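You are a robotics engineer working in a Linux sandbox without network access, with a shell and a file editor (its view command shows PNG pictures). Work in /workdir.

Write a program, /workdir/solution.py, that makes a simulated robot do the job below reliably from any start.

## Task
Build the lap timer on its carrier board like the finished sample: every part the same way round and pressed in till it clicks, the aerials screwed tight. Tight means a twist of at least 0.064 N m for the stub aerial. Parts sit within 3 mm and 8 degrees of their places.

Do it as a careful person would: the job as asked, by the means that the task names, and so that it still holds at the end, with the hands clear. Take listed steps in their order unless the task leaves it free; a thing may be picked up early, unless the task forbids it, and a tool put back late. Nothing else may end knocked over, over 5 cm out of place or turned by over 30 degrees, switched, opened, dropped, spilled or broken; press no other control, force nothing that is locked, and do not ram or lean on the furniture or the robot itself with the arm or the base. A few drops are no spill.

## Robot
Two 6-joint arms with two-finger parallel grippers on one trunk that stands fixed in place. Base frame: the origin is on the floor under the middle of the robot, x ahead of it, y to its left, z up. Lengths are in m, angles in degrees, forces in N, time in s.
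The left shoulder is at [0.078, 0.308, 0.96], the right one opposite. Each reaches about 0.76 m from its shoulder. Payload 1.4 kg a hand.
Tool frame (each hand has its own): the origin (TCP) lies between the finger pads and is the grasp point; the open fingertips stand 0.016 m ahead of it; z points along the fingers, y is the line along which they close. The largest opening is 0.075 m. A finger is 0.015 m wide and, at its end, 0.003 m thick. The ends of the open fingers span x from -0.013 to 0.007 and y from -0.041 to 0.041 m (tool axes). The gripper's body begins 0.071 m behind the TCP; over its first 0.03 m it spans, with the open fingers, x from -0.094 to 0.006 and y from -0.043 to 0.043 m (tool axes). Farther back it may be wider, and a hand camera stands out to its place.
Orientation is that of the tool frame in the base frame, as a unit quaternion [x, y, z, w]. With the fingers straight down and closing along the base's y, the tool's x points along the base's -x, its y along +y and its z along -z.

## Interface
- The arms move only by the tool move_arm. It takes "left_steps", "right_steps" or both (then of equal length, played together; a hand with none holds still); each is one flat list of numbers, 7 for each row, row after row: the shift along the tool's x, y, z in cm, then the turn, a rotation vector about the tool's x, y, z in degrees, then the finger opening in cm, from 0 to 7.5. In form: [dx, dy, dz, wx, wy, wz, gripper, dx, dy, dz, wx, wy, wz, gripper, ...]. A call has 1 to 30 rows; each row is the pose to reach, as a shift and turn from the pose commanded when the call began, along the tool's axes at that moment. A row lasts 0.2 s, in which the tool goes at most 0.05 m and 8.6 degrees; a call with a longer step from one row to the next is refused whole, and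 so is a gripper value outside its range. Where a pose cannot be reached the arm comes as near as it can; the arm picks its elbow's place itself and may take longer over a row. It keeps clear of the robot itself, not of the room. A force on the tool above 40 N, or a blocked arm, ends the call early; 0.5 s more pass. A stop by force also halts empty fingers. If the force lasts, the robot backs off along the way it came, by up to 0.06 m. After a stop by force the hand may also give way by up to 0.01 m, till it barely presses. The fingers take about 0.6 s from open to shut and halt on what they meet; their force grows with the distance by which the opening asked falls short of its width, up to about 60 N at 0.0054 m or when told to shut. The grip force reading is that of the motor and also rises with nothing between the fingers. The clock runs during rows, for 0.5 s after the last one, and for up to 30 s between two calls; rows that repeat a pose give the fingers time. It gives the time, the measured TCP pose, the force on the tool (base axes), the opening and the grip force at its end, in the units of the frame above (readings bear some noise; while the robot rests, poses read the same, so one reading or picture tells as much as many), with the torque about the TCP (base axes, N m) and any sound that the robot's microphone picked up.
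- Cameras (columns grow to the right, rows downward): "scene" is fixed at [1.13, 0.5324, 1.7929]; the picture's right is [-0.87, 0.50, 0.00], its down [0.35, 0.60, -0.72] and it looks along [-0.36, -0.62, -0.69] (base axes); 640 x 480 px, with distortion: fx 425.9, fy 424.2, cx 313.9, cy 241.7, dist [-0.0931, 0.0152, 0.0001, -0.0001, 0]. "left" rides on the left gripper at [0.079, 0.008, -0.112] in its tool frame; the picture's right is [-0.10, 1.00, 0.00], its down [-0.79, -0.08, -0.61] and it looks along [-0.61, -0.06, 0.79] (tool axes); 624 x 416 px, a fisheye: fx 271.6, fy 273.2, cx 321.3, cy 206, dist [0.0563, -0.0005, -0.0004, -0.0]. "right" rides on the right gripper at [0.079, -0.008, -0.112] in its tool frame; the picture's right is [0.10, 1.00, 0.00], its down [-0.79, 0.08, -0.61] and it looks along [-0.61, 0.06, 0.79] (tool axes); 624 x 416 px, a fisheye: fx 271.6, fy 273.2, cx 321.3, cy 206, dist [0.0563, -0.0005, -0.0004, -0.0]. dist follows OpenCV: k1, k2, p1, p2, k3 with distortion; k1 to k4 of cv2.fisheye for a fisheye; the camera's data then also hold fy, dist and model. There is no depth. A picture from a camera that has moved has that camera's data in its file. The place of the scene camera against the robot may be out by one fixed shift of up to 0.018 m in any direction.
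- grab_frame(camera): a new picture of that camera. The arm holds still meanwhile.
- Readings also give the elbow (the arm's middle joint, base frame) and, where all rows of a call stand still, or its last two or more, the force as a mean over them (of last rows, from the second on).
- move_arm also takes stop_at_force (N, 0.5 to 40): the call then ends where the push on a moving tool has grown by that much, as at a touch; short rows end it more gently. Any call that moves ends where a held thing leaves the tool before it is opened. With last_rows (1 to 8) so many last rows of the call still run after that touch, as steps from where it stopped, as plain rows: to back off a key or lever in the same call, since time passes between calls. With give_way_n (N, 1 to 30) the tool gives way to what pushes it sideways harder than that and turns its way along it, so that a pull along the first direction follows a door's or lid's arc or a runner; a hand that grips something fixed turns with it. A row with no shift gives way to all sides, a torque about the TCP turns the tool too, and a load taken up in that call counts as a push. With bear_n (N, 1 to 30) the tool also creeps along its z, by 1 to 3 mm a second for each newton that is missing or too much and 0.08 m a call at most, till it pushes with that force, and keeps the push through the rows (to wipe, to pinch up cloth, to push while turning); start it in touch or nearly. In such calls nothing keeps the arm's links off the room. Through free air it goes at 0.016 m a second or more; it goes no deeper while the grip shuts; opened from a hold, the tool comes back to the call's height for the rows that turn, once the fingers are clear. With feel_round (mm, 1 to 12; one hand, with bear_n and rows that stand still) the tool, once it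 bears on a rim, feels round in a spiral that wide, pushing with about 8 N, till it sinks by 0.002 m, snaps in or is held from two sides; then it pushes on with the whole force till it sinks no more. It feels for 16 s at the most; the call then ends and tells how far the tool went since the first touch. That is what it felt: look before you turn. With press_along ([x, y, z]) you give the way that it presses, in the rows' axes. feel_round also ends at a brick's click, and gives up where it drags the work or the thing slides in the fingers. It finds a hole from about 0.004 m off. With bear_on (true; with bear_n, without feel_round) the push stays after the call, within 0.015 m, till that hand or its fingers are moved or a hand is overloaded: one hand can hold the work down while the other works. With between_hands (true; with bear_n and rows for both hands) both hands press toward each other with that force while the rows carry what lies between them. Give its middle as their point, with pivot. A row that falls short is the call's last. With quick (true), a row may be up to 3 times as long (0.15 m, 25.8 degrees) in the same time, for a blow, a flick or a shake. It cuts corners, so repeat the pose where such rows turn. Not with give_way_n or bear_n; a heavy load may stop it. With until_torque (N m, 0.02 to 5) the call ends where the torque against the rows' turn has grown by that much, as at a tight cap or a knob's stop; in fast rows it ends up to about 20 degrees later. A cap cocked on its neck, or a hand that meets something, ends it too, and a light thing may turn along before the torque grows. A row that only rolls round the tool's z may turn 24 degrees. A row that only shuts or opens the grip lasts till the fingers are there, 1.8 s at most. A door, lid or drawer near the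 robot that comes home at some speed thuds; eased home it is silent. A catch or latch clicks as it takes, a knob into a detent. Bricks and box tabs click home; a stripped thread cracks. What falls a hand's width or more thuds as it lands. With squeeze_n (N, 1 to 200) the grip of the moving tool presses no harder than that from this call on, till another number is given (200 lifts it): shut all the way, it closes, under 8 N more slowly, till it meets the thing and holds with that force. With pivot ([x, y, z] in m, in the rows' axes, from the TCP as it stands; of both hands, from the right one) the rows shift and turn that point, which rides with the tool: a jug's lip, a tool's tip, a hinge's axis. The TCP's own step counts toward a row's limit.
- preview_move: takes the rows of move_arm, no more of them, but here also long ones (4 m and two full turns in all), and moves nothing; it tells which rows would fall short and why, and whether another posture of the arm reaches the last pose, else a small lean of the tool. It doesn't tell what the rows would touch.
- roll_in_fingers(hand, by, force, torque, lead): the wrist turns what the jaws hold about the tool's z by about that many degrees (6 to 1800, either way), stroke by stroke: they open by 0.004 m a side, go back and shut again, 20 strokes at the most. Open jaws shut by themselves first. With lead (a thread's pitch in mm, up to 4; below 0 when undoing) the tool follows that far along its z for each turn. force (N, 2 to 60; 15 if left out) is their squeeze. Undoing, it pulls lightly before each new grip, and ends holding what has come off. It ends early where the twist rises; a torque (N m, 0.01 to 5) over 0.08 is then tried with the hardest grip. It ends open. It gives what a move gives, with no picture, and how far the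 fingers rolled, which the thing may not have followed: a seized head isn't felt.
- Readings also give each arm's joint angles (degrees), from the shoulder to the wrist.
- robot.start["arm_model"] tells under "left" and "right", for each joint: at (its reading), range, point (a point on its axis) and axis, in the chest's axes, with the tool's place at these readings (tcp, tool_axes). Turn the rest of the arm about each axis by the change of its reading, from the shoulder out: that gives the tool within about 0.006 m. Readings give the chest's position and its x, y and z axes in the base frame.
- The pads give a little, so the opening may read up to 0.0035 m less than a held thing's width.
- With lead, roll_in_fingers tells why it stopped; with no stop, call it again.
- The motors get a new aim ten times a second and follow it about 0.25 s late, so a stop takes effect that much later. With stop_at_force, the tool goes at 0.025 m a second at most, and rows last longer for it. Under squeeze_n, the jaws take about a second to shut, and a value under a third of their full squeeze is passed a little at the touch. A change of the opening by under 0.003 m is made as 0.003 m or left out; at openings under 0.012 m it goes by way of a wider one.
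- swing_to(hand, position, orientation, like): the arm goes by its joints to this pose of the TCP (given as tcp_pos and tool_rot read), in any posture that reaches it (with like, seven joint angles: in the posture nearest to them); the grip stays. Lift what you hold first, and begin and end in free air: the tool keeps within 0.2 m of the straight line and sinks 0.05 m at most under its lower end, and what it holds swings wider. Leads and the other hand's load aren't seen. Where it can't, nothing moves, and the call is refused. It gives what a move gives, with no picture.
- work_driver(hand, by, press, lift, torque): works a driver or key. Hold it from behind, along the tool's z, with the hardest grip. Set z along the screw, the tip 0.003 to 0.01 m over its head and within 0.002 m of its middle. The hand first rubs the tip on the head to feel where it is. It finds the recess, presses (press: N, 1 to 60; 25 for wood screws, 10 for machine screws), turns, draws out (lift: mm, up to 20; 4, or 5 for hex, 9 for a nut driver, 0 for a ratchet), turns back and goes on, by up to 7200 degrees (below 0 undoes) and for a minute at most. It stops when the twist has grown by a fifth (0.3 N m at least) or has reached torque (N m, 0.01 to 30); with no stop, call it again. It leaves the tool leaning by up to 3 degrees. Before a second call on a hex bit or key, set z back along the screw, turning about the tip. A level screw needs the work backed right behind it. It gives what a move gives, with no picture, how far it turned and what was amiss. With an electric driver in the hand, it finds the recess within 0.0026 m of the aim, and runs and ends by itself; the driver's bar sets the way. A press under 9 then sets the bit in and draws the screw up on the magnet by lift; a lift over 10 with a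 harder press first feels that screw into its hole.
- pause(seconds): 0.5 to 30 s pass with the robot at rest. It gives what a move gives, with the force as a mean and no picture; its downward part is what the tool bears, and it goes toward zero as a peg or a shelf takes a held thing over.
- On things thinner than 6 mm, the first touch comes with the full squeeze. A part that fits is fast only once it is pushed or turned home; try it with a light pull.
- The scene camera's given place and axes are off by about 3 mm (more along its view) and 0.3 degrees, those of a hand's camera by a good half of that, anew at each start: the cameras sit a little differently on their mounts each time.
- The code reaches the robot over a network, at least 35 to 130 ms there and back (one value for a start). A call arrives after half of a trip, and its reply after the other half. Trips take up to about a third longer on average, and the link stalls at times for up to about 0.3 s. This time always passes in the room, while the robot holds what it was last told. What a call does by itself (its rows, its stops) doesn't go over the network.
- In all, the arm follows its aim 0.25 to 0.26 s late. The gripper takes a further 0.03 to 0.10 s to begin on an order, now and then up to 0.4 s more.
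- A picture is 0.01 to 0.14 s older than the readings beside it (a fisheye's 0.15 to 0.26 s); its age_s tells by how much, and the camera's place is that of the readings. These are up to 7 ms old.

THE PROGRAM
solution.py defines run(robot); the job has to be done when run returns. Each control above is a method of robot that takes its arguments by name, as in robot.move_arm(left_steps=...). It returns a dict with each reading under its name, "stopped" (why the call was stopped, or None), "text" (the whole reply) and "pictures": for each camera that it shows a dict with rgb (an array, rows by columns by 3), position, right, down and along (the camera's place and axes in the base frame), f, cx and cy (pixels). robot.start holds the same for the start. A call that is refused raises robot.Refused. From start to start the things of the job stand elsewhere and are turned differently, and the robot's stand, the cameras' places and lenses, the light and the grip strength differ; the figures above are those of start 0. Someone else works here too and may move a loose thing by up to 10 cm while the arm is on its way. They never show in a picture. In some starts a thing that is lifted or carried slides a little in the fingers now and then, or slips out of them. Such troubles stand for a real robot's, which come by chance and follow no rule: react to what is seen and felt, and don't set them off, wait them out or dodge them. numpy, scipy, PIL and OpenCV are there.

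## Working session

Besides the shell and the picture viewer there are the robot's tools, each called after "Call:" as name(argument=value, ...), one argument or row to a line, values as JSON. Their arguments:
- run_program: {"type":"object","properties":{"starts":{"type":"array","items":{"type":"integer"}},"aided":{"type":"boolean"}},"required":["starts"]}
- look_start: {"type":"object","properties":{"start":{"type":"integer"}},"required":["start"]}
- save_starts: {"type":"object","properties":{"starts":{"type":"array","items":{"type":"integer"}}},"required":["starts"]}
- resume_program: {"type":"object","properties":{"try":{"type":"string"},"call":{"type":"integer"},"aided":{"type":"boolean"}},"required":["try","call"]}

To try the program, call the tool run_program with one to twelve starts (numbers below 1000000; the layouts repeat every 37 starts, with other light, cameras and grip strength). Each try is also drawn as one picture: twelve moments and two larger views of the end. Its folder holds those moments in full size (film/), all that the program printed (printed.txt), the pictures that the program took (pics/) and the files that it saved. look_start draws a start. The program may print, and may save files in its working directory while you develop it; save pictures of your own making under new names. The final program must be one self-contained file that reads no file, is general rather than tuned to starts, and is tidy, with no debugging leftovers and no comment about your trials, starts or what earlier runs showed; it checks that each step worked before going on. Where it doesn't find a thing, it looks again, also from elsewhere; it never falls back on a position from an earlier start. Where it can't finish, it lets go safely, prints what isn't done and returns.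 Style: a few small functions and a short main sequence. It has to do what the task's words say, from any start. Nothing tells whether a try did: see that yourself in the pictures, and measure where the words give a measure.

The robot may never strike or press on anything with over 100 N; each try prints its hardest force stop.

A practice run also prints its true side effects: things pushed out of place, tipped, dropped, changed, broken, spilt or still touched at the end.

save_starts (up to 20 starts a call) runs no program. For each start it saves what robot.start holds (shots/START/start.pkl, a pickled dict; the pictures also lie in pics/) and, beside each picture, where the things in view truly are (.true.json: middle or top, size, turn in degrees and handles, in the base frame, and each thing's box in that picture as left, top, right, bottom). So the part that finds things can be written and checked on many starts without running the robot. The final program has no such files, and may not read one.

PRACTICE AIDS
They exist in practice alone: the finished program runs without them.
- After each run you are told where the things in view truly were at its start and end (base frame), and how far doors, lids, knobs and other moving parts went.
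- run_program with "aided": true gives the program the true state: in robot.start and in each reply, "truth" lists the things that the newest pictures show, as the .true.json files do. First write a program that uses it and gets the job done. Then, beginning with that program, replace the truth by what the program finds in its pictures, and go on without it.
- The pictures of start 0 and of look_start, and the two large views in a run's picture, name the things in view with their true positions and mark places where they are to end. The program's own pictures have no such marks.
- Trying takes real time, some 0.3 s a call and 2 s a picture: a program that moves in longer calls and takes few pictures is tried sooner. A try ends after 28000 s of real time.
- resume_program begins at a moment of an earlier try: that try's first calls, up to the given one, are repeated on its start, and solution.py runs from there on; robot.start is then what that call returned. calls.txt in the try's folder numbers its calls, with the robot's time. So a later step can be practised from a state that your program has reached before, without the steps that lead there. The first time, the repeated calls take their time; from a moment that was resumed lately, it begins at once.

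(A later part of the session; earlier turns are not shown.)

View /workdir/v/a.png

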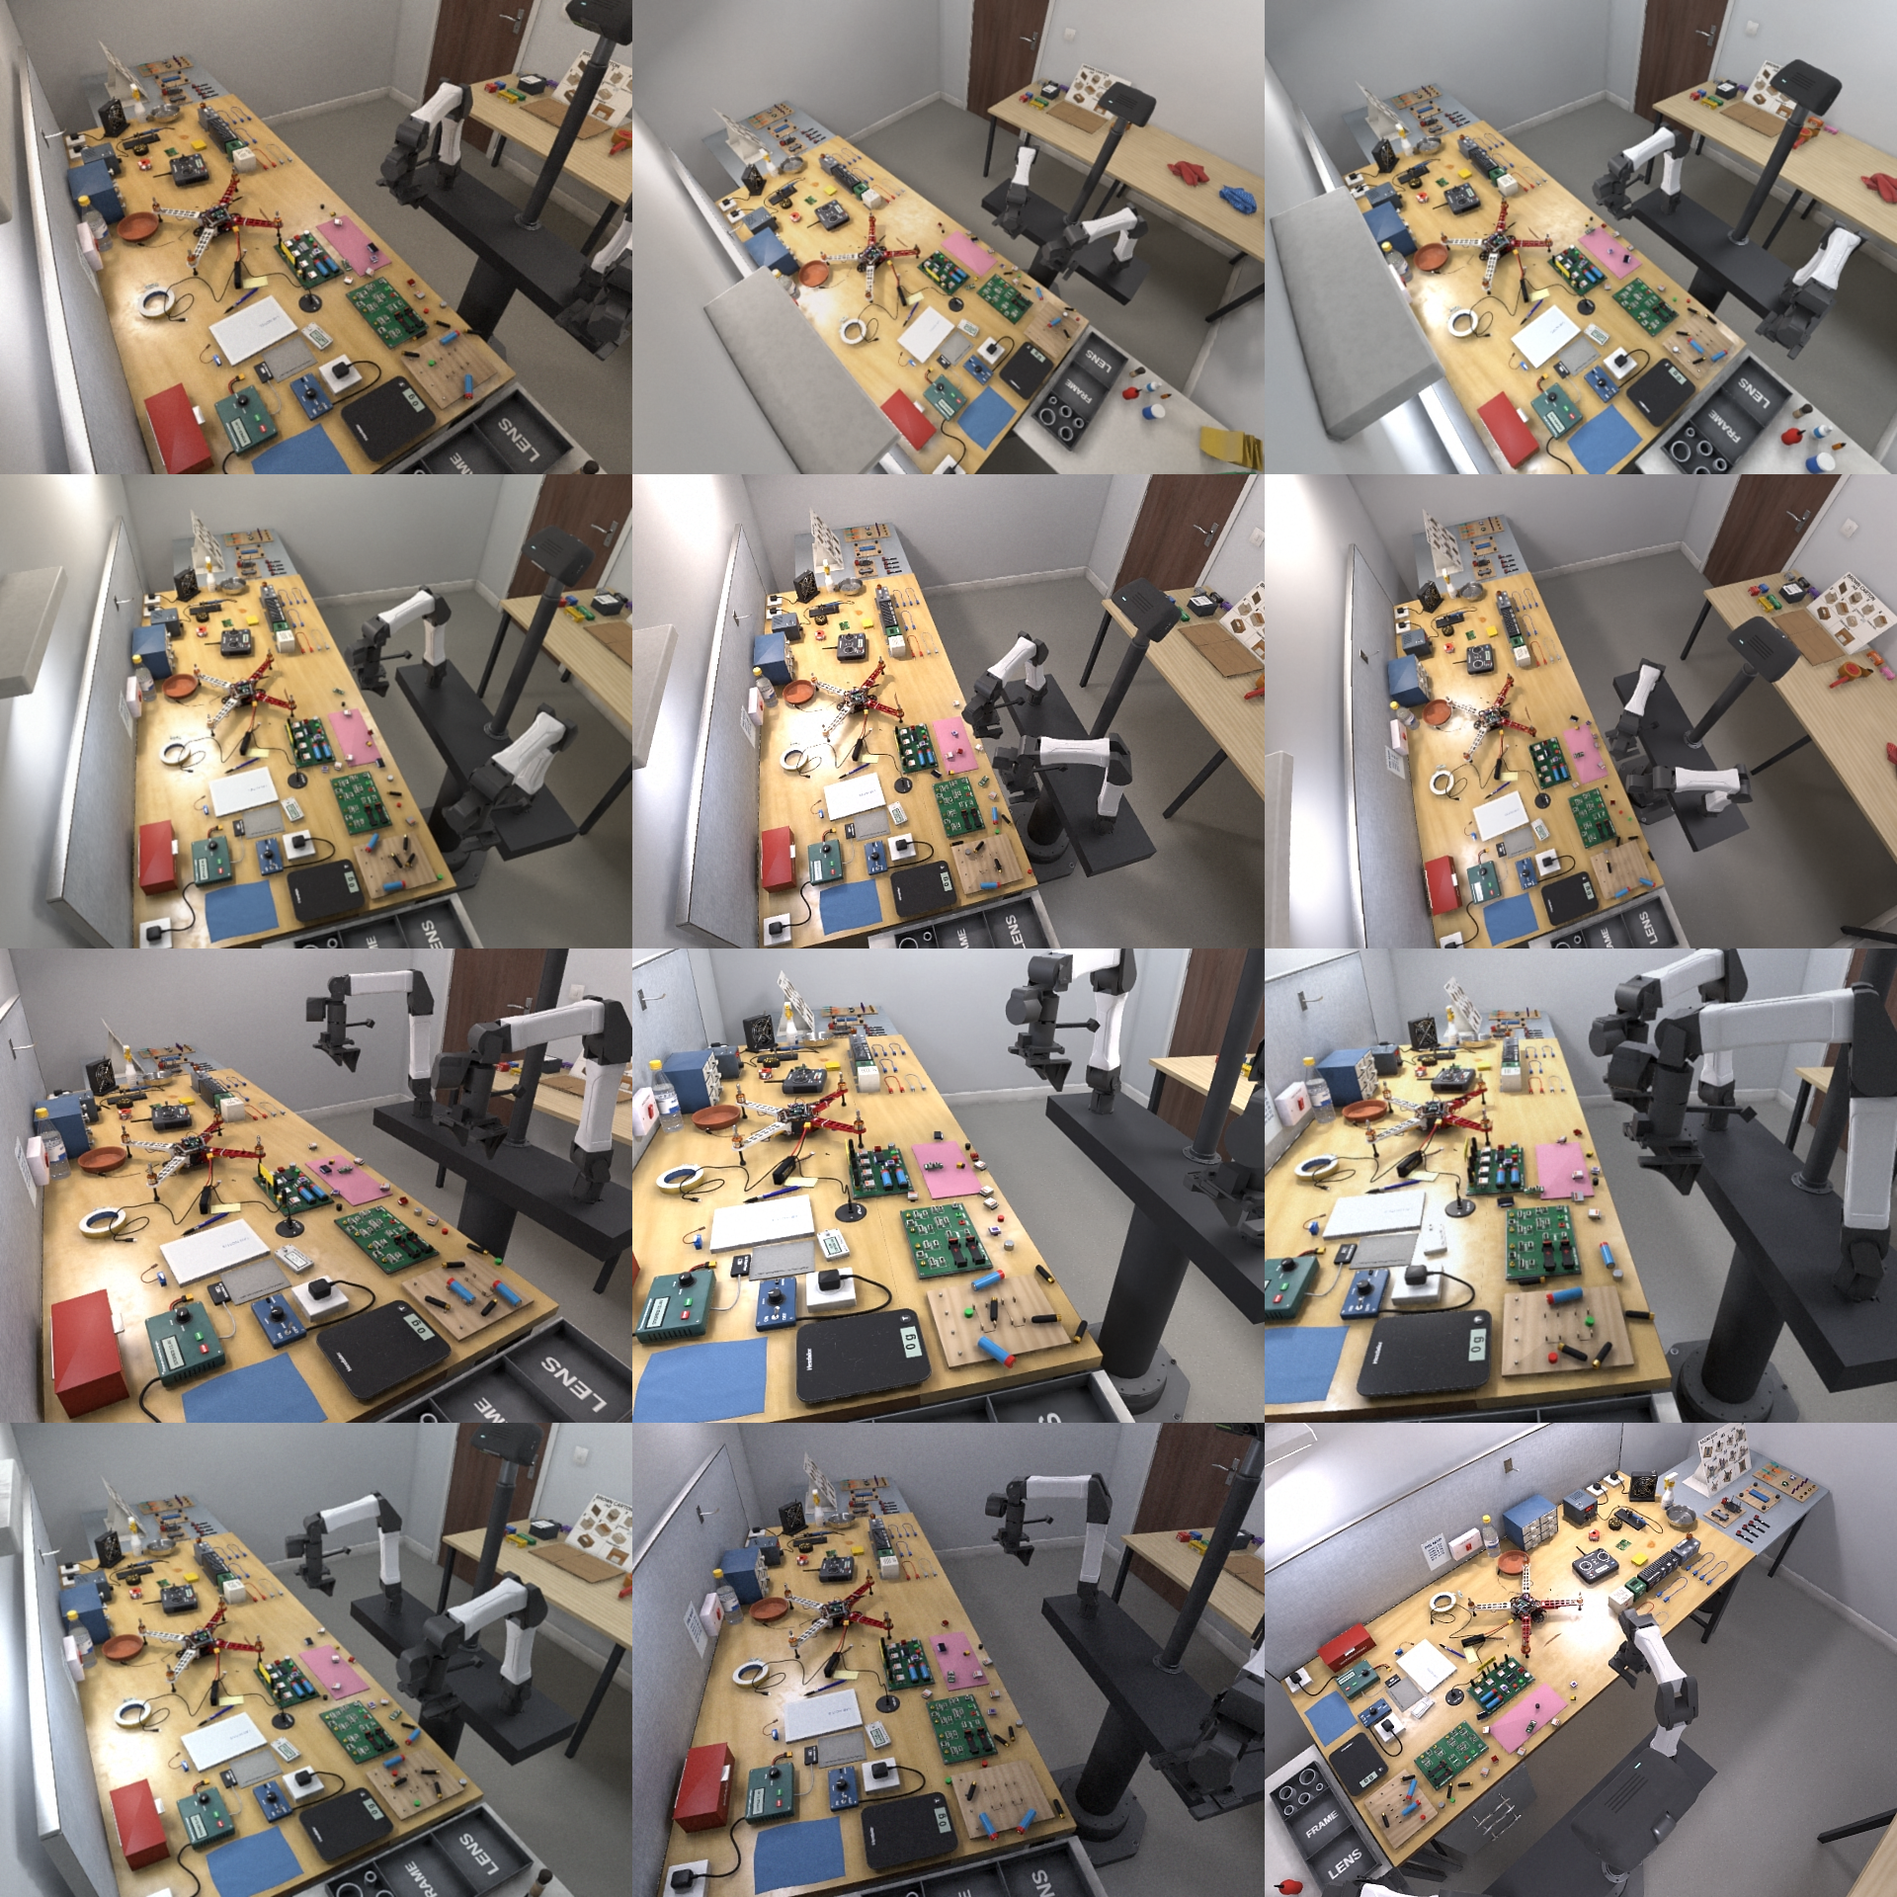

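View /workdir/v/b.png

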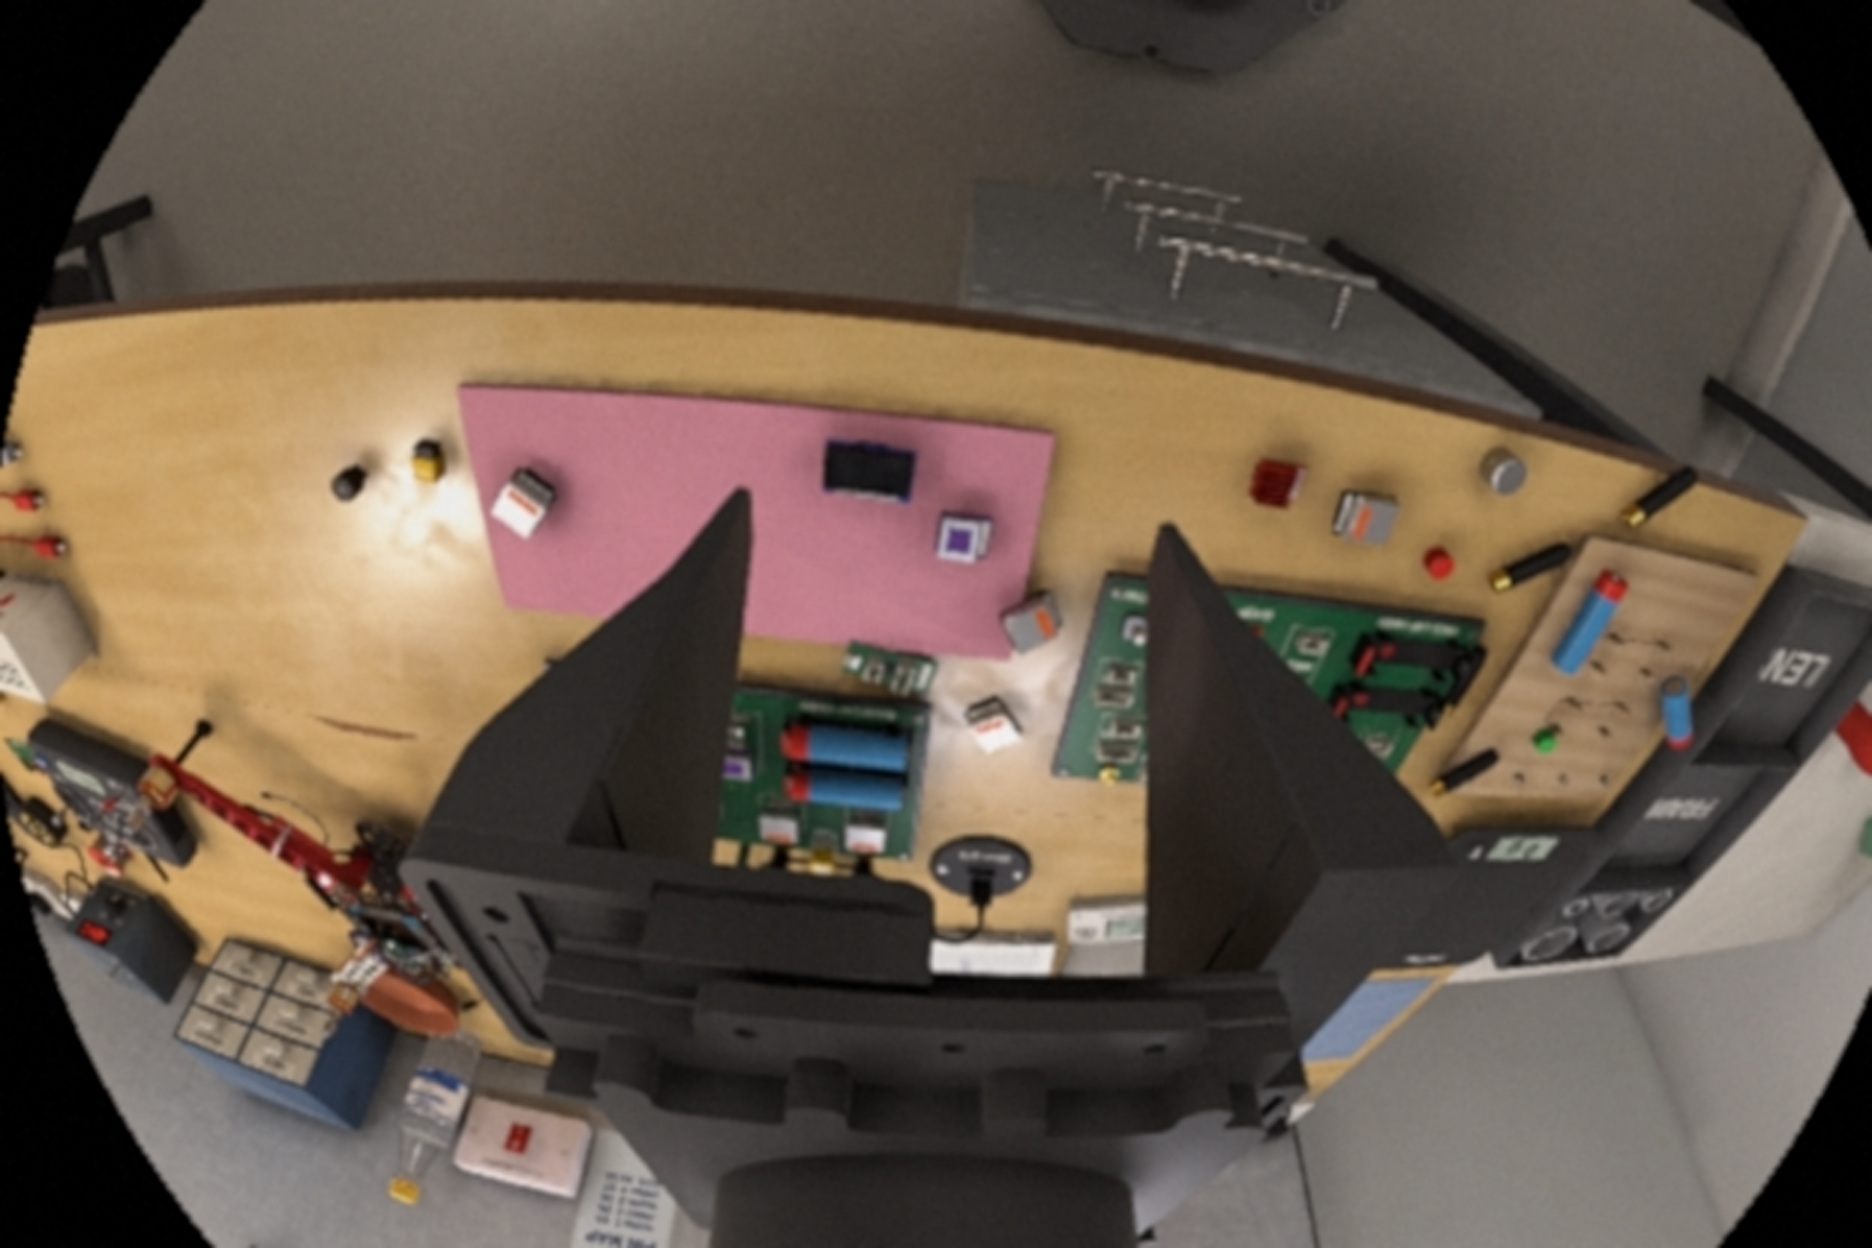

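View /workdir/v/c.png

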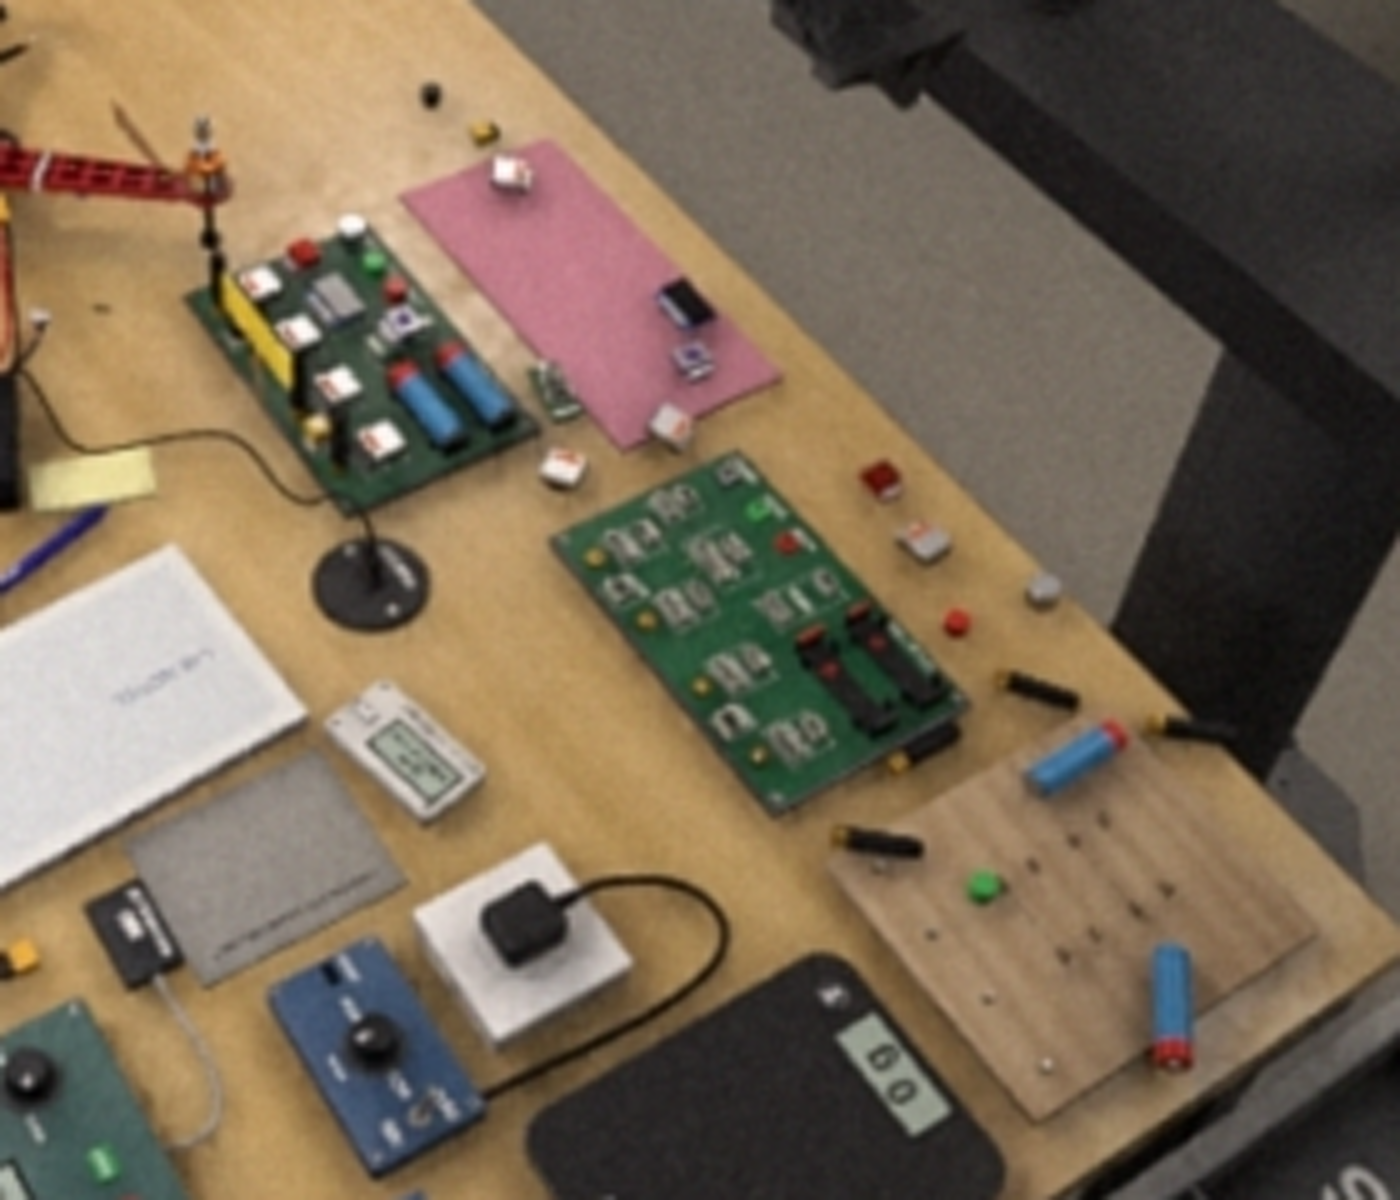

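```bash
cd /workdir; cat > solution.py <<'E'
import numpy as np, time, os, sys, pickle
from scipy.spatial.transform import Rotation as Rot

def pose(r,h):
    T=np.eye(4); T[:3,:3]=Rot.from_quat(r[h+'_tool_rot']).as_matrix(); T[:3,3]=r[h+'_tcp_pos']; return T
def down(p,yaw=0,pitch=0):
    T=np.eye(4); T[:3,:3]=Rot.from_euler('z',yaw,degrees=True).as_matrix()@np.diag([-1.,1,-1])@Rot.from_euler('y',pitch,degrees=True).as_matrix(); T[:3,3]=p; return T
def run(robot):
    print(os.getcwd(), os.listdir('.'), sys.version, os.cpu_count(), os.path.exists('/workdir/shots'))
    print([a for a in dir(robot) if not a.startswith('_')])
    print(robot.start.keys()); print(robot.start.get('truth'))
    cmd={h:pose(robot.start,h) for h in ('left','right')}
    log=[]
    def go(h,T,g=7.5):
        D=np.linalg.inv(cmd[h])@T
        t=D[:3,3]; w=Rot.from_matrix(D[:3,:3]).as_rotvec(degrees=True)
        n=int(max(np.linalg.norm(t)/0.03,np.linalg.norm(w)/7,1))+1
        rows=[]
        for i in list(range(1,n+1))+[n]:
            rows+=list(t*100*i/n)+list(w*i/n)+[g]
        t0=time.time()
        r=robot.move_arm(**{h+'_steps':[float(x) for x in rows]})
        cmd[h]=T
        print('----',time.time()-t0,T[:3,3]); print(r['text']); print(r.keys(), list(r['pictures'].keys()))
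        t0=time.time()
        f=robot.grab_frame(camera=h)
        print('grab',time.time()-t0,f['text'],f.keys(),list(f['pictures'].keys()))
        log.append((T,r,f))
        return r
    go('right',down([0.55,-0.30,0.95],0,-20))
    go('right',down([0.62,-0.28,0.88],0,-20))
    go('right',down([0.64,-0.22,0.86],0,-20))
    go('right',down([0.62,-0.36,0.86],0,-20))
    go('right',down([0.55,0.0,0.92],0,-20))
    go('right',down([0.57,-0.03,0.83],0,-20))
    go('right',down([0.57,0.06,0.83],0,-20))
    go('right',down([0.53,0.0,0.82],0,0))
    go('right',down([0.46,-0.2,0.82],0,0))
    go('right',down([0.46,-0.45,0.82],0,0))
    go('left',down([0.46,0.15,0.83],0,0))
    pickle.dump(log,open('log.pkl','wb'))
E
```

```text
(no output)
```

Call:
run_program(
  starts=[0],
  aided=true,
)

```text
start 0: the program ran to its end; ended at 23 s after 22 calls; force stops 0; side effects: none; picture: runs/003_start0/film.png
truly, at the start (base frame, m): video receiver module middle [0.507, -0.145, 0.771], turned 28.0 degrees; video receiver module middle [0.426, 0.006, 0.768], turned -177.0 degrees; video receiver module middle [0.583, -0.153, 0.768], turned 126.0 degrees; video receiver module middle [0.465, -0.397, 0.774], turned 52.0 degrees; green processor module middle [0.55, -0.213, 0.768], turned -11.0 degrees; purple logger module middle [0.461, -0.184, 0.773], turned -2.0 degrees; blue display module middle [0.434, -0.229, 0.773], turned -92.0 degrees; red power module middle [0.416, -0.044, 0.768], turned -1.0 degrees; round buzzer middle [0.464, -0.509, 0.769], turned 47.0 degrees; yellow fuse middle [0.45, -0.455, 0.766], turned 82.0 degrees; round cell middle [0.521, 0.313, 0.779], turned 47.0 degrees; round cell middle [0.46, 0.175, 0.779],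 turned -179.0 degrees; stub aerial middle [0.588, 0.158, 0.776], turned 50.0 degrees; stub aerial middle [0.381, 0.19, 0.766], turned -131.0 degrees; stub aerial middle [0.521, 0.12, 0.766], turned -91.0 degrees; stub aerial middle [0.438, 0.123, 0.766], turned -144.0 degrees
truly, at the end (base frame, m): video receiver module middle [0.507, -0.145, 0.771], turned 28.0 degrees; video receiver module middle [0.426, 0.006, 0.768], turned -177.0 degrees; video receiver module middle [0.583, -0.153, 0.768], turned 126.0 degrees; video receiver module middle [0.465, -0.397, 0.774], turned 52.0 degrees; green processor module middle [0.55, -0.213, 0.768], turned -11.0 degrees; purple logger module middle [0.461, -0.184, 0.773], turned -2.0 degrees; blue display module middle [0.434, -0.229, 0.773], turned -92.0 degrees; red power module middle [0.416, -0.044, 0.768], turned -1.0 degrees; round buzzer middle [0.464, -0.509, 0.769], turned 47.0 degrees; yellow fuse middle [0.45, -0.455, 0.766], turned 82.0 degrees; round cell middle [0.521, 0.313, 0.779], turned 47.0 degrees; round cell middle [0.46, 0.175, 0.779], turned -179.0 degrees; stub aerial middle [0.588, 0.158, 0.776], turned 50.0 degrees; stub aerial middle [0.381, 0.19, 0.766], turned -131.0 degrees; stub aerial middle [0.521, 0.12, 0.766], turned -91.0 degrees; stub aerial middle [0.438, 0.123, 0.766], turned -144.0 degrees
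 0.0
left_joint angles: [-22.9, 5.5, 0.0, 99.9, 74.5, 90.7, -23.0]
left_elbow: [0.1019, 0.318, 1.223]
right_tcp_pos: [0.4459, -0.5019, 0.8392]
right_tool_rot: [0.002, 0.996, -0.003, 0.092]
right_contact_force: [-1.7, 1.3, -0.4]
right_ft_torque: [-0.01, 0.02, -0.01]
right_grip_width: 0.0751
right_grip_force: 0.1
right_joint angles: [-26.8, 41.0, 0.0, 80.2, 49.2, 85.5, -26.2]
right_elbow: [0.2318, -0.3868, 1.159]
right joints allow a turn about the tool's z of: [150.0, -90.0]
chest position: [0.0001, -0.0, 0.9601]
chest axes: [[1.0, 0.0, 0.0], [0.0, 1.0, 0.0], [0.0, 0.0, 1.0]]
dict_keys(['stopped', 'text', 'time', 'left_tcp_pos', 'left_tool_rot', 'left_contact_force', 'left_ft_torque', 'left_grip_width', 'left_grip_force', 'left_joint angles', 'left_elbow', 'right_tcp_pos', 'right_tool_rot', 'right_contact_force', 'right_ft_torque', 'right_grip_width', 'right_grip_force', 'right_joint angles', 'right_elbow', "right joints allow a turn about the tool's z of", 'chest position', 'chest axes', 'truth', 'pictures']) []
grab 1.8770442008972168 taken dict_keys(['stopped', 'text', 'taken', 'truth', 'pictures']) ['right']
---- 3.086909532546997 [0.46 0.15 0.83]
time: 22.6
left_tcp_pos: [0.4603, 0.1511, 0.8307]
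left_tool_rot: [-0.001, 1.0, 0.0, 0.004]
left_contact_force: [-4.0, 1.4, -0.3]
left_ft_torque: [-0.05, -0.02, 0.03]
left_grip_width: 0.0751
left_grip_force: 0.0
left_joint angles: [18.6, 49.9, 0.0, 67.3, 62.4, 90.1, 18.6]
left_elbow: [0.2701, 0.2289, 1.13]
right_tcp_pos: [0.4459, -0.502, 0.8392]
right_tool_rot: [0.002, 0.996, -0.003, 0.092]
right_contact_force: [-1.5, 1.0, -0.3]
right_ft_torque: [-0.02, 0.0, -0.02]
right_grip_width: 0.0751
right_grip_force: 0.0
right_joint angles: [-26.8, 41.0, 0.0, 80.1, 49.2, 85.5, -26.2]
right_elbow: [0.2331, -0.3867, 1.1588]
left joints allow a turn about the tool's z of: [140.0, -100.0]
chest position: [0.0001, -0.0, 0.9601]
chest axes: [[1.0, 0.0, 0.0], [0.0, 1.0, 0.0], [0.0, 0.0, 1.0]]
dict_keys(['stopped', 'text', 'time', 'left_tcp_pos', 'left_tool_rot', 'left_contact_force', 'left_ft_torque', 'left_grip_width', 'left_grip_force', 'left_joint angles', 'left_elbow', 'right_tcp_pos', 'right_tool_rot', 'right_contact_force', 'right_ft_torque', 'right_grip_width', 'right_grip_force', 'right_joint angles', 'right_elbow', "left joints allow a turn about the tool's z of", 'chest position', 'chest axes', 'truth', 'pictures']) []
grab 1.3658778667449951 taken dict_keys(['stopped', 'text', 'taken', 'truth', 'pictures']) ['left']
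```

```bash
cd /workdir; ls runs/003_start0 runs/003_start0/pics; cat runs/003_start0/calls.txt | cut -c1-200| head; head -c 1200 runs/003_start0/printed.txt; grep -E "^----|^grab|right_tcp_pos|right_tool_rot|fall|short" runs/003_start0/printed.txt | cut -c1-150
```

```text
runs/003_start0:
calls.txt
film
film.png
log.pkl
pics
printed.txt
solution.py

runs/003_start0/pics:
000_left.json
000_left.png
000_right.json
000_right.png
000_scene.json
000_scene.png
002_right.json
002_right.png
004_right.json
004_right.png
006_right.json
006_right.png
009_right.json
009_right.png
011_right.json
011_right.png
014_right.json
014_right.png
016_right.json
016_right.png
018_right.json
018_right.png
020_right.json
020_right.png
023_right.json
023_right.png
025_left.json
025_left.png
1 2.4 s move_arm
2 2.5 s grab_frame
3 3.8 s move_arm
4 3.9 s grab_frame
5 4.9 s move_arm
6 5.0 s grab_frame
7 6.7 s move_arm
8 6.9 s grab_frame
9 10.3 s move_arm
10 10.3 s grab_frame
/workdir/runs/003_start0 ['.link', 'solution.py', 'printed.txt', 'pics'] 3.13.15 (main, Aug  5 2026, 12:25:43) [GCC 15.3.0] 2 True
['Refused', 'start']
dict_keys(['stopped', 'text', 'time', 'left_tcp_pos', 'left_tool_rot', 'left_contact_force', 'left_ft_torque', 'left_grip_width', 'left_grip_force', 'left_joint angles', 'left_elbow', 'right_tcp_pos', 'right_tool_rot', 'right_contact_force', 'right_ft_torque', 'right_grip_width', 'right_grip_force', 'right_joint angles', 'right_elbow', 'chest position', 'chest axes', 'truth', 'pictures', 'arm_model'])
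[{'name': 'video receiver module', 'centre': [0.507, -0.145, 0.771], 'size': [0.024, 0.028, 0.015], 'yaw': 28.0, 'tilt': 17, 'foot_top_z': [0.759, 0.782]}, {'name': 'video receiver module', 'centre': [0.426, 0.006, 0.768], 'size': [0.024, 0.028, 0.015], 'yaw': -177.0, 'tilt': 0, 'foot_top_z': [0.76, 0.775]}, {'name': 'video receiver module', 'centre': [0.583, -0.153, 0.768], 'size': [0.024, 0.028, 0.015], 'yaw': 126.0, 'tilt': 0, 'foot_top_z': [0.76, 0.775]}, {'name': 'video receiver module', 'centre': [0.465, -0.397, 0.774], 'size': [0.024, 0.028, 0.015], 'yaw': 52.0, 'tilt': 0, 'foot_top_z': [0.766, 0.781]}, {'name': 'green processordict_keys(['stopped', 'text', 'time', 'left_tcp_pos', 'left_tool_rot', 'left_contact_force', 'left_ft_torque', 'left_grip_width', 'left_grip_force', '
---- 1.9932668209075928 [ 0.55 -0.3   0.95]
right_tcp_pos: [0.55, -0.3014, 0.9514]
right_tool_rot: [0.003, 0.985, -0.001, 0.175]
dict_keys(['stopped', 'text', 'time', 'left_tcp_pos', 'left_tool_rot', 'left_contact_force', 'left_ft_torque', 'left_grip_width', 'left_grip_force', '
grab 1.4852850437164307 taken dict_keys(['stopped', 'text', 'taken', 'truth', 'pictures']) ['right']
---- 1.3155372142791748 [ 0.62 -0.28  0.88]
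right_tcp_pos: [0.607, -0.2834, 0.8932]
right_tool_rot: [0.001, 0.984, 0.002, 0.176]
right hand out of reach, approached as far as the arm can: row 4 (row 4: the arm can't take that pose from this posture; short by 0.017 m and 0.0 degr
dict_keys(['stopped', 'text', 'time', 'left_tcp_pos', 'left_tool_rot', 'left_contact_force', 'left_ft_torque', 'left_grip_width', 'left_grip_force', '
grab 1.3646814823150635 taken dict_keys(['stopped', 'text', 'taken', 'truth', 'pictures']) ['right']
---- 1.3217830657958984 [ 0.64 -0.22  0.86]
right_tcp_pos: [0.6088, -0.273, 0.8897]
right_tool_rot: [0.0, 0.984, 0.002, 0.176]
right hand out of reach, approached as far as the arm can: row 1 (row 1: the arm can't take that pose from this posture; short by 0.012 m and 0.0 degr
dict_keys(['stopped', 'text', 'time', 'left_tcp_pos', 'left_tool_rot', 'left_contact_force', 'left_ft_torque', 'left_grip_width', 'left_grip_force', '
grab 1.3094635009765625 taken dict_keys(['stopped', 'text', 'taken', 'truth', 'pictures']) ['right']
---- 1.4549448490142822 [ 0.62 -0.36  0.86]
right_tcp_pos: [0.5898, -0.4139, 0.8886]
right_tool_rot: [0.002, 0.984, -0.004, 0.178]
dict_keys(['stopped', 'text', 'time', 'left_tcp_pos', 'left_tool_rot', 'left_contact_force', 'left_ft_torque', 'left_grip_width', 'left_grip_force', '
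grab 1.6269733905792236 taken dict_keys(['stopped', 'text', 'taken', 'truth', 'pictures']) ['right']
---- 2.589428186416626 [0.55 0.   0.92]
right_tcp_pos: [0.5172, -0.0542, 0.9457]
right_tool_rot: [-0.001, 0.985, 0.001, 0.174]
dict_keys(['stopped', 'text', 'time', 'left_tcp_pos', 'left_tool_rot', 'left_contact_force', 'left_ft_torque', 'left_grip_width', 'left_grip_force', '
grab 1.2420785427093506 taken dict_keys(['stopped', 'text', 'taken', 'truth', 'pictures']) ['right']
---- 1.2263612747192383 [ 0.57 -0.03  0.83]
right_tcp_pos: [0.5383, -0.0836, 0.8546]
right_tool_rot: [0.0, 0.984, -0.003, 0.175]
dict_keys(['stopped', 'text', 'time', 'left_tcp_pos', 'left_tool_rot', 'left_contact_force', 'left_ft_torque', 'left_grip_width', 'left_grip_force', '
grab 1.4830148220062256 taken dict_keys(['stopped', 'text', 'taken', 'truth', 'pictures']) ['right']
---- 1.1499073505401611 [0.57 0.06 0.83]
right_tcp_pos: [0.5361, -0.0215, 0.8548]
right_tool_rot: [-0.001, 0.985, -0.002, 0.172]
right hand out of reach, approached as far as the arm can: row 3 (row 3: the arm can't take that pose from this posture; short by 0.005 m and 0.0 degr
dict_keys(['stopped', 'text', 'time', 'left_tcp_pos', 'left_tool_rot', 'left_contact_force', 'left_ft_torque', 'left_grip_width', 'left_grip_force', '
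grab 1.2453043460845947 taken dict_keys(['stopped', 'text', 'taken', 'truth', 'pictures']) ['right']
---- 0.8916444778442383 [0.53 0.   0.82]
right_tcp_pos: [0.5153, -0.0532, 0.8505]
right_tool_rot: [0.001, 0.996, -0.002, 0.09]
right hand out of reach, approached as far as the arm can: row 2 (row 2: the arm can't take that pose from this posture; short by 0.01 m and 4.0 degre
dict_keys(['stopped', 'text', 'time', 'left_tcp_pos', 'left_tool_rot', 'left_contact_force', 'left_ft_torque', 'left_grip_width', 'left_grip_force', '
grab 1.2796151638031006 taken dict_keys(['stopped', 'text', 'taken', 'truth', 'pictures']) ['right']
---- 1.7494232654571533 [ 0.46 -0.2   0.82]
right_tcp_pos: [0.4473, -0.2525, 0.8364]
right_tool_rot: [0.002, 0.996, -0.003, 0.089]
dict_keys(['stopped', 'text', 'time', 'left_tcp_pos', 'left_tool_rot', 'left_contact_force', 'left_ft_torque', 'left_grip_width', 'left_grip_force', '
grab 1.1914222240447998 taken dict_keys(['stopped', 'text', 'taken', 'truth', 'pictures']) ['right']
---- 2.319977045059204 [ 0.46 -0.45  0.82]
right_tcp_pos: [0.4459, -0.5019, 0.8392]
right_tool_rot: [0.002, 0.996, -0.003, 0.092]
dict_keys(['stopped', 'text', 'time', 'left_tcp_pos', 'left_tool_rot', 'left_contact_force', 'left_ft_torque', 'left_grip_width', 'left_grip_force', '
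grab 1.8770442008972168 taken dict_keys(['stopped', 'text', 'taken', 'truth', 'pictures']) ['right']
---- 3.086909532546997 [0.46 0.15 0.83]
right_tcp_pos: [0.4459, -0.502, 0.8392]
right_tool_rot: [0.002, 0.996, -0.003, 0.092]
dict_keys(['stopped', 'text', 'time', 'left_tcp_pos', 'left_tool_rot', 'left_contact_force', 'left_ft_torque', 'left_grip_width', 'left_grip_force', '
grab 1.3658778667449951 taken dict_keys(['stopped', 'text', 'taken', 'truth', 'pictures']) ['left']
```

```bash
cd /workdir; grep -E "out of reach" runs/003_start0/printed.txt; cat > mont.py <<'E'
import sys,cv2,numpy as np
def mont(files,cols,scale=1.0,out='/workdir/v/m.png',crop=None):
    ims=[]
    for f in files:
        im=cv2.imread(f) if isinstance(f,str) else f
        if crop: im=im[crop[1]:crop[3],crop[0]:crop[2]]
        if scale!=1: im=cv2.resize(im,None,fx=scale,fy=scale,interpolation=cv2.INTER_CUBIC if scale>1 else cv2.INTER_AREA)
        im=np.ascontiguousarray(im)
        if isinstance(f,str): cv2.putText(im,f.split('/')[-1][:-4],(3,12),0,0.45,(0,255,255),1)
        ims.append(im)
    H=max(i.shape[0] for i in ims);W=max(i.shape[1] for i in ims)
    ims=[cv2.copyMakeBorder(i,0,H-i.shape[0],0,W-i.shape[1],0) for i in ims]
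    while len(ims)%cols: ims.append(np.zeros_like(ims[0]))
    cv2.imwrite(out,np.vstack([np.hstack(ims[i:i+cols]) for i in range(0,len(ims),cols)]))
if __name__=='__main__':
    mont(sys.argv[3:],int(sys.argv[1]),float(sys.argv[2]))
E
python3 mont.py 2 1.5 runs/003_start0/pics/{004,009,014,016}_right.png
```

```text
right hand out of reach, approached as far as the arm can: row 4 (row 4: the arm can't take that pose from this posture; short by 0.017 m and 0.0 degrees)
dict_keys(['stopped', 'text', 'time', 'left_tcp_pos', 'left_tool_rot', 'left_contact_force', 'left_ft_torque', 'left_grip_width', 'left_grip_force', 'left_joint angles', 'left_elbow', 'right_tcp_pos', 'right_tool_rot', 'right_contact_force', 'right_ft_torque', 'right_grip_width', 'right_grip_force', 'right_joint angles', 'right_elbow', 'right hand out of reach, approached as far as the arm can', "right joints allow a turn about the tool's z of", 'chest position', 'chest axes', 'truth', 'pictures']) []
right hand out of reach, approached as far as the arm can: row 1 (row 1: the arm can't take that pose from this posture; short by 0.012 m and 0.0 degrees)
dict_keys(['stopped', 'text', 'time', 'left_tcp_pos', 'left_tool_rot', 'left_contact_force', 'left_ft_torque', 'left_grip_width', 'left_grip_force', 'left_joint angles', 'left_elbow', 'right_tcp_pos', 'right_tool_rot', 'right_contact_force', 'right_ft_torque', 'right_grip_width', 'right_grip_force', 'right_joint angles', 'right_elbow', 'right hand out of reach, approached as far as the arm can', "right joints allow a turn about the tool's z of", 'chest position', 'chest axes', 'truth', 'pictures']) []
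right hand out of reach, approached as far as the arm can: row 3 (row 3: the arm can't take that pose from this posture; short by 0.005 m and 0.0 degrees)
dict_keys(['stopped', 'text', 'time', 'left_tcp_pos', 'left_tool_rot', 'left_contact_force', 'left_ft_torque', 'left_grip_width', 'left_grip_force', 'left_joint angles', 'left_elbow', 'right_tcp_pos', 'right_tool_rot', 'right_contact_force', 'right_ft_torque', 'right_grip_width', 'right_grip_force', 'right_joint angles', 'right_elbow', 'right hand out of reach, approached as far as the arm can', "right joints allow a turn about the tool's z of", 'chest position', 'chest axes', 'truth', 'pictures']) []
right hand out of reach, approached as far as the arm can: row 2 (row 2: the arm can't take that pose from this posture; short by 0.01 m and 4.0 degrees)
dict_keys(['stopped', 'text', 'time', 'left_tcp_pos', 'left_tool_rot', 'left_contact_force', 'left_ft_torque', 'left_grip_width', 'left_grip_force', 'left_joint angles', 'left_elbow', 'right_tcp_pos', 'right_tool_rot', 'right_contact_force', 'right_ft_torque', 'right_grip_width', 'right_grip_force', 'right_joint angles', 'right_elbow', 'right hand out of reach, approached as far as the arm can', "right joints allow a turn about the tool's z of", 'chest position', 'chest axes', 'truth', 'pictures']) []
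```

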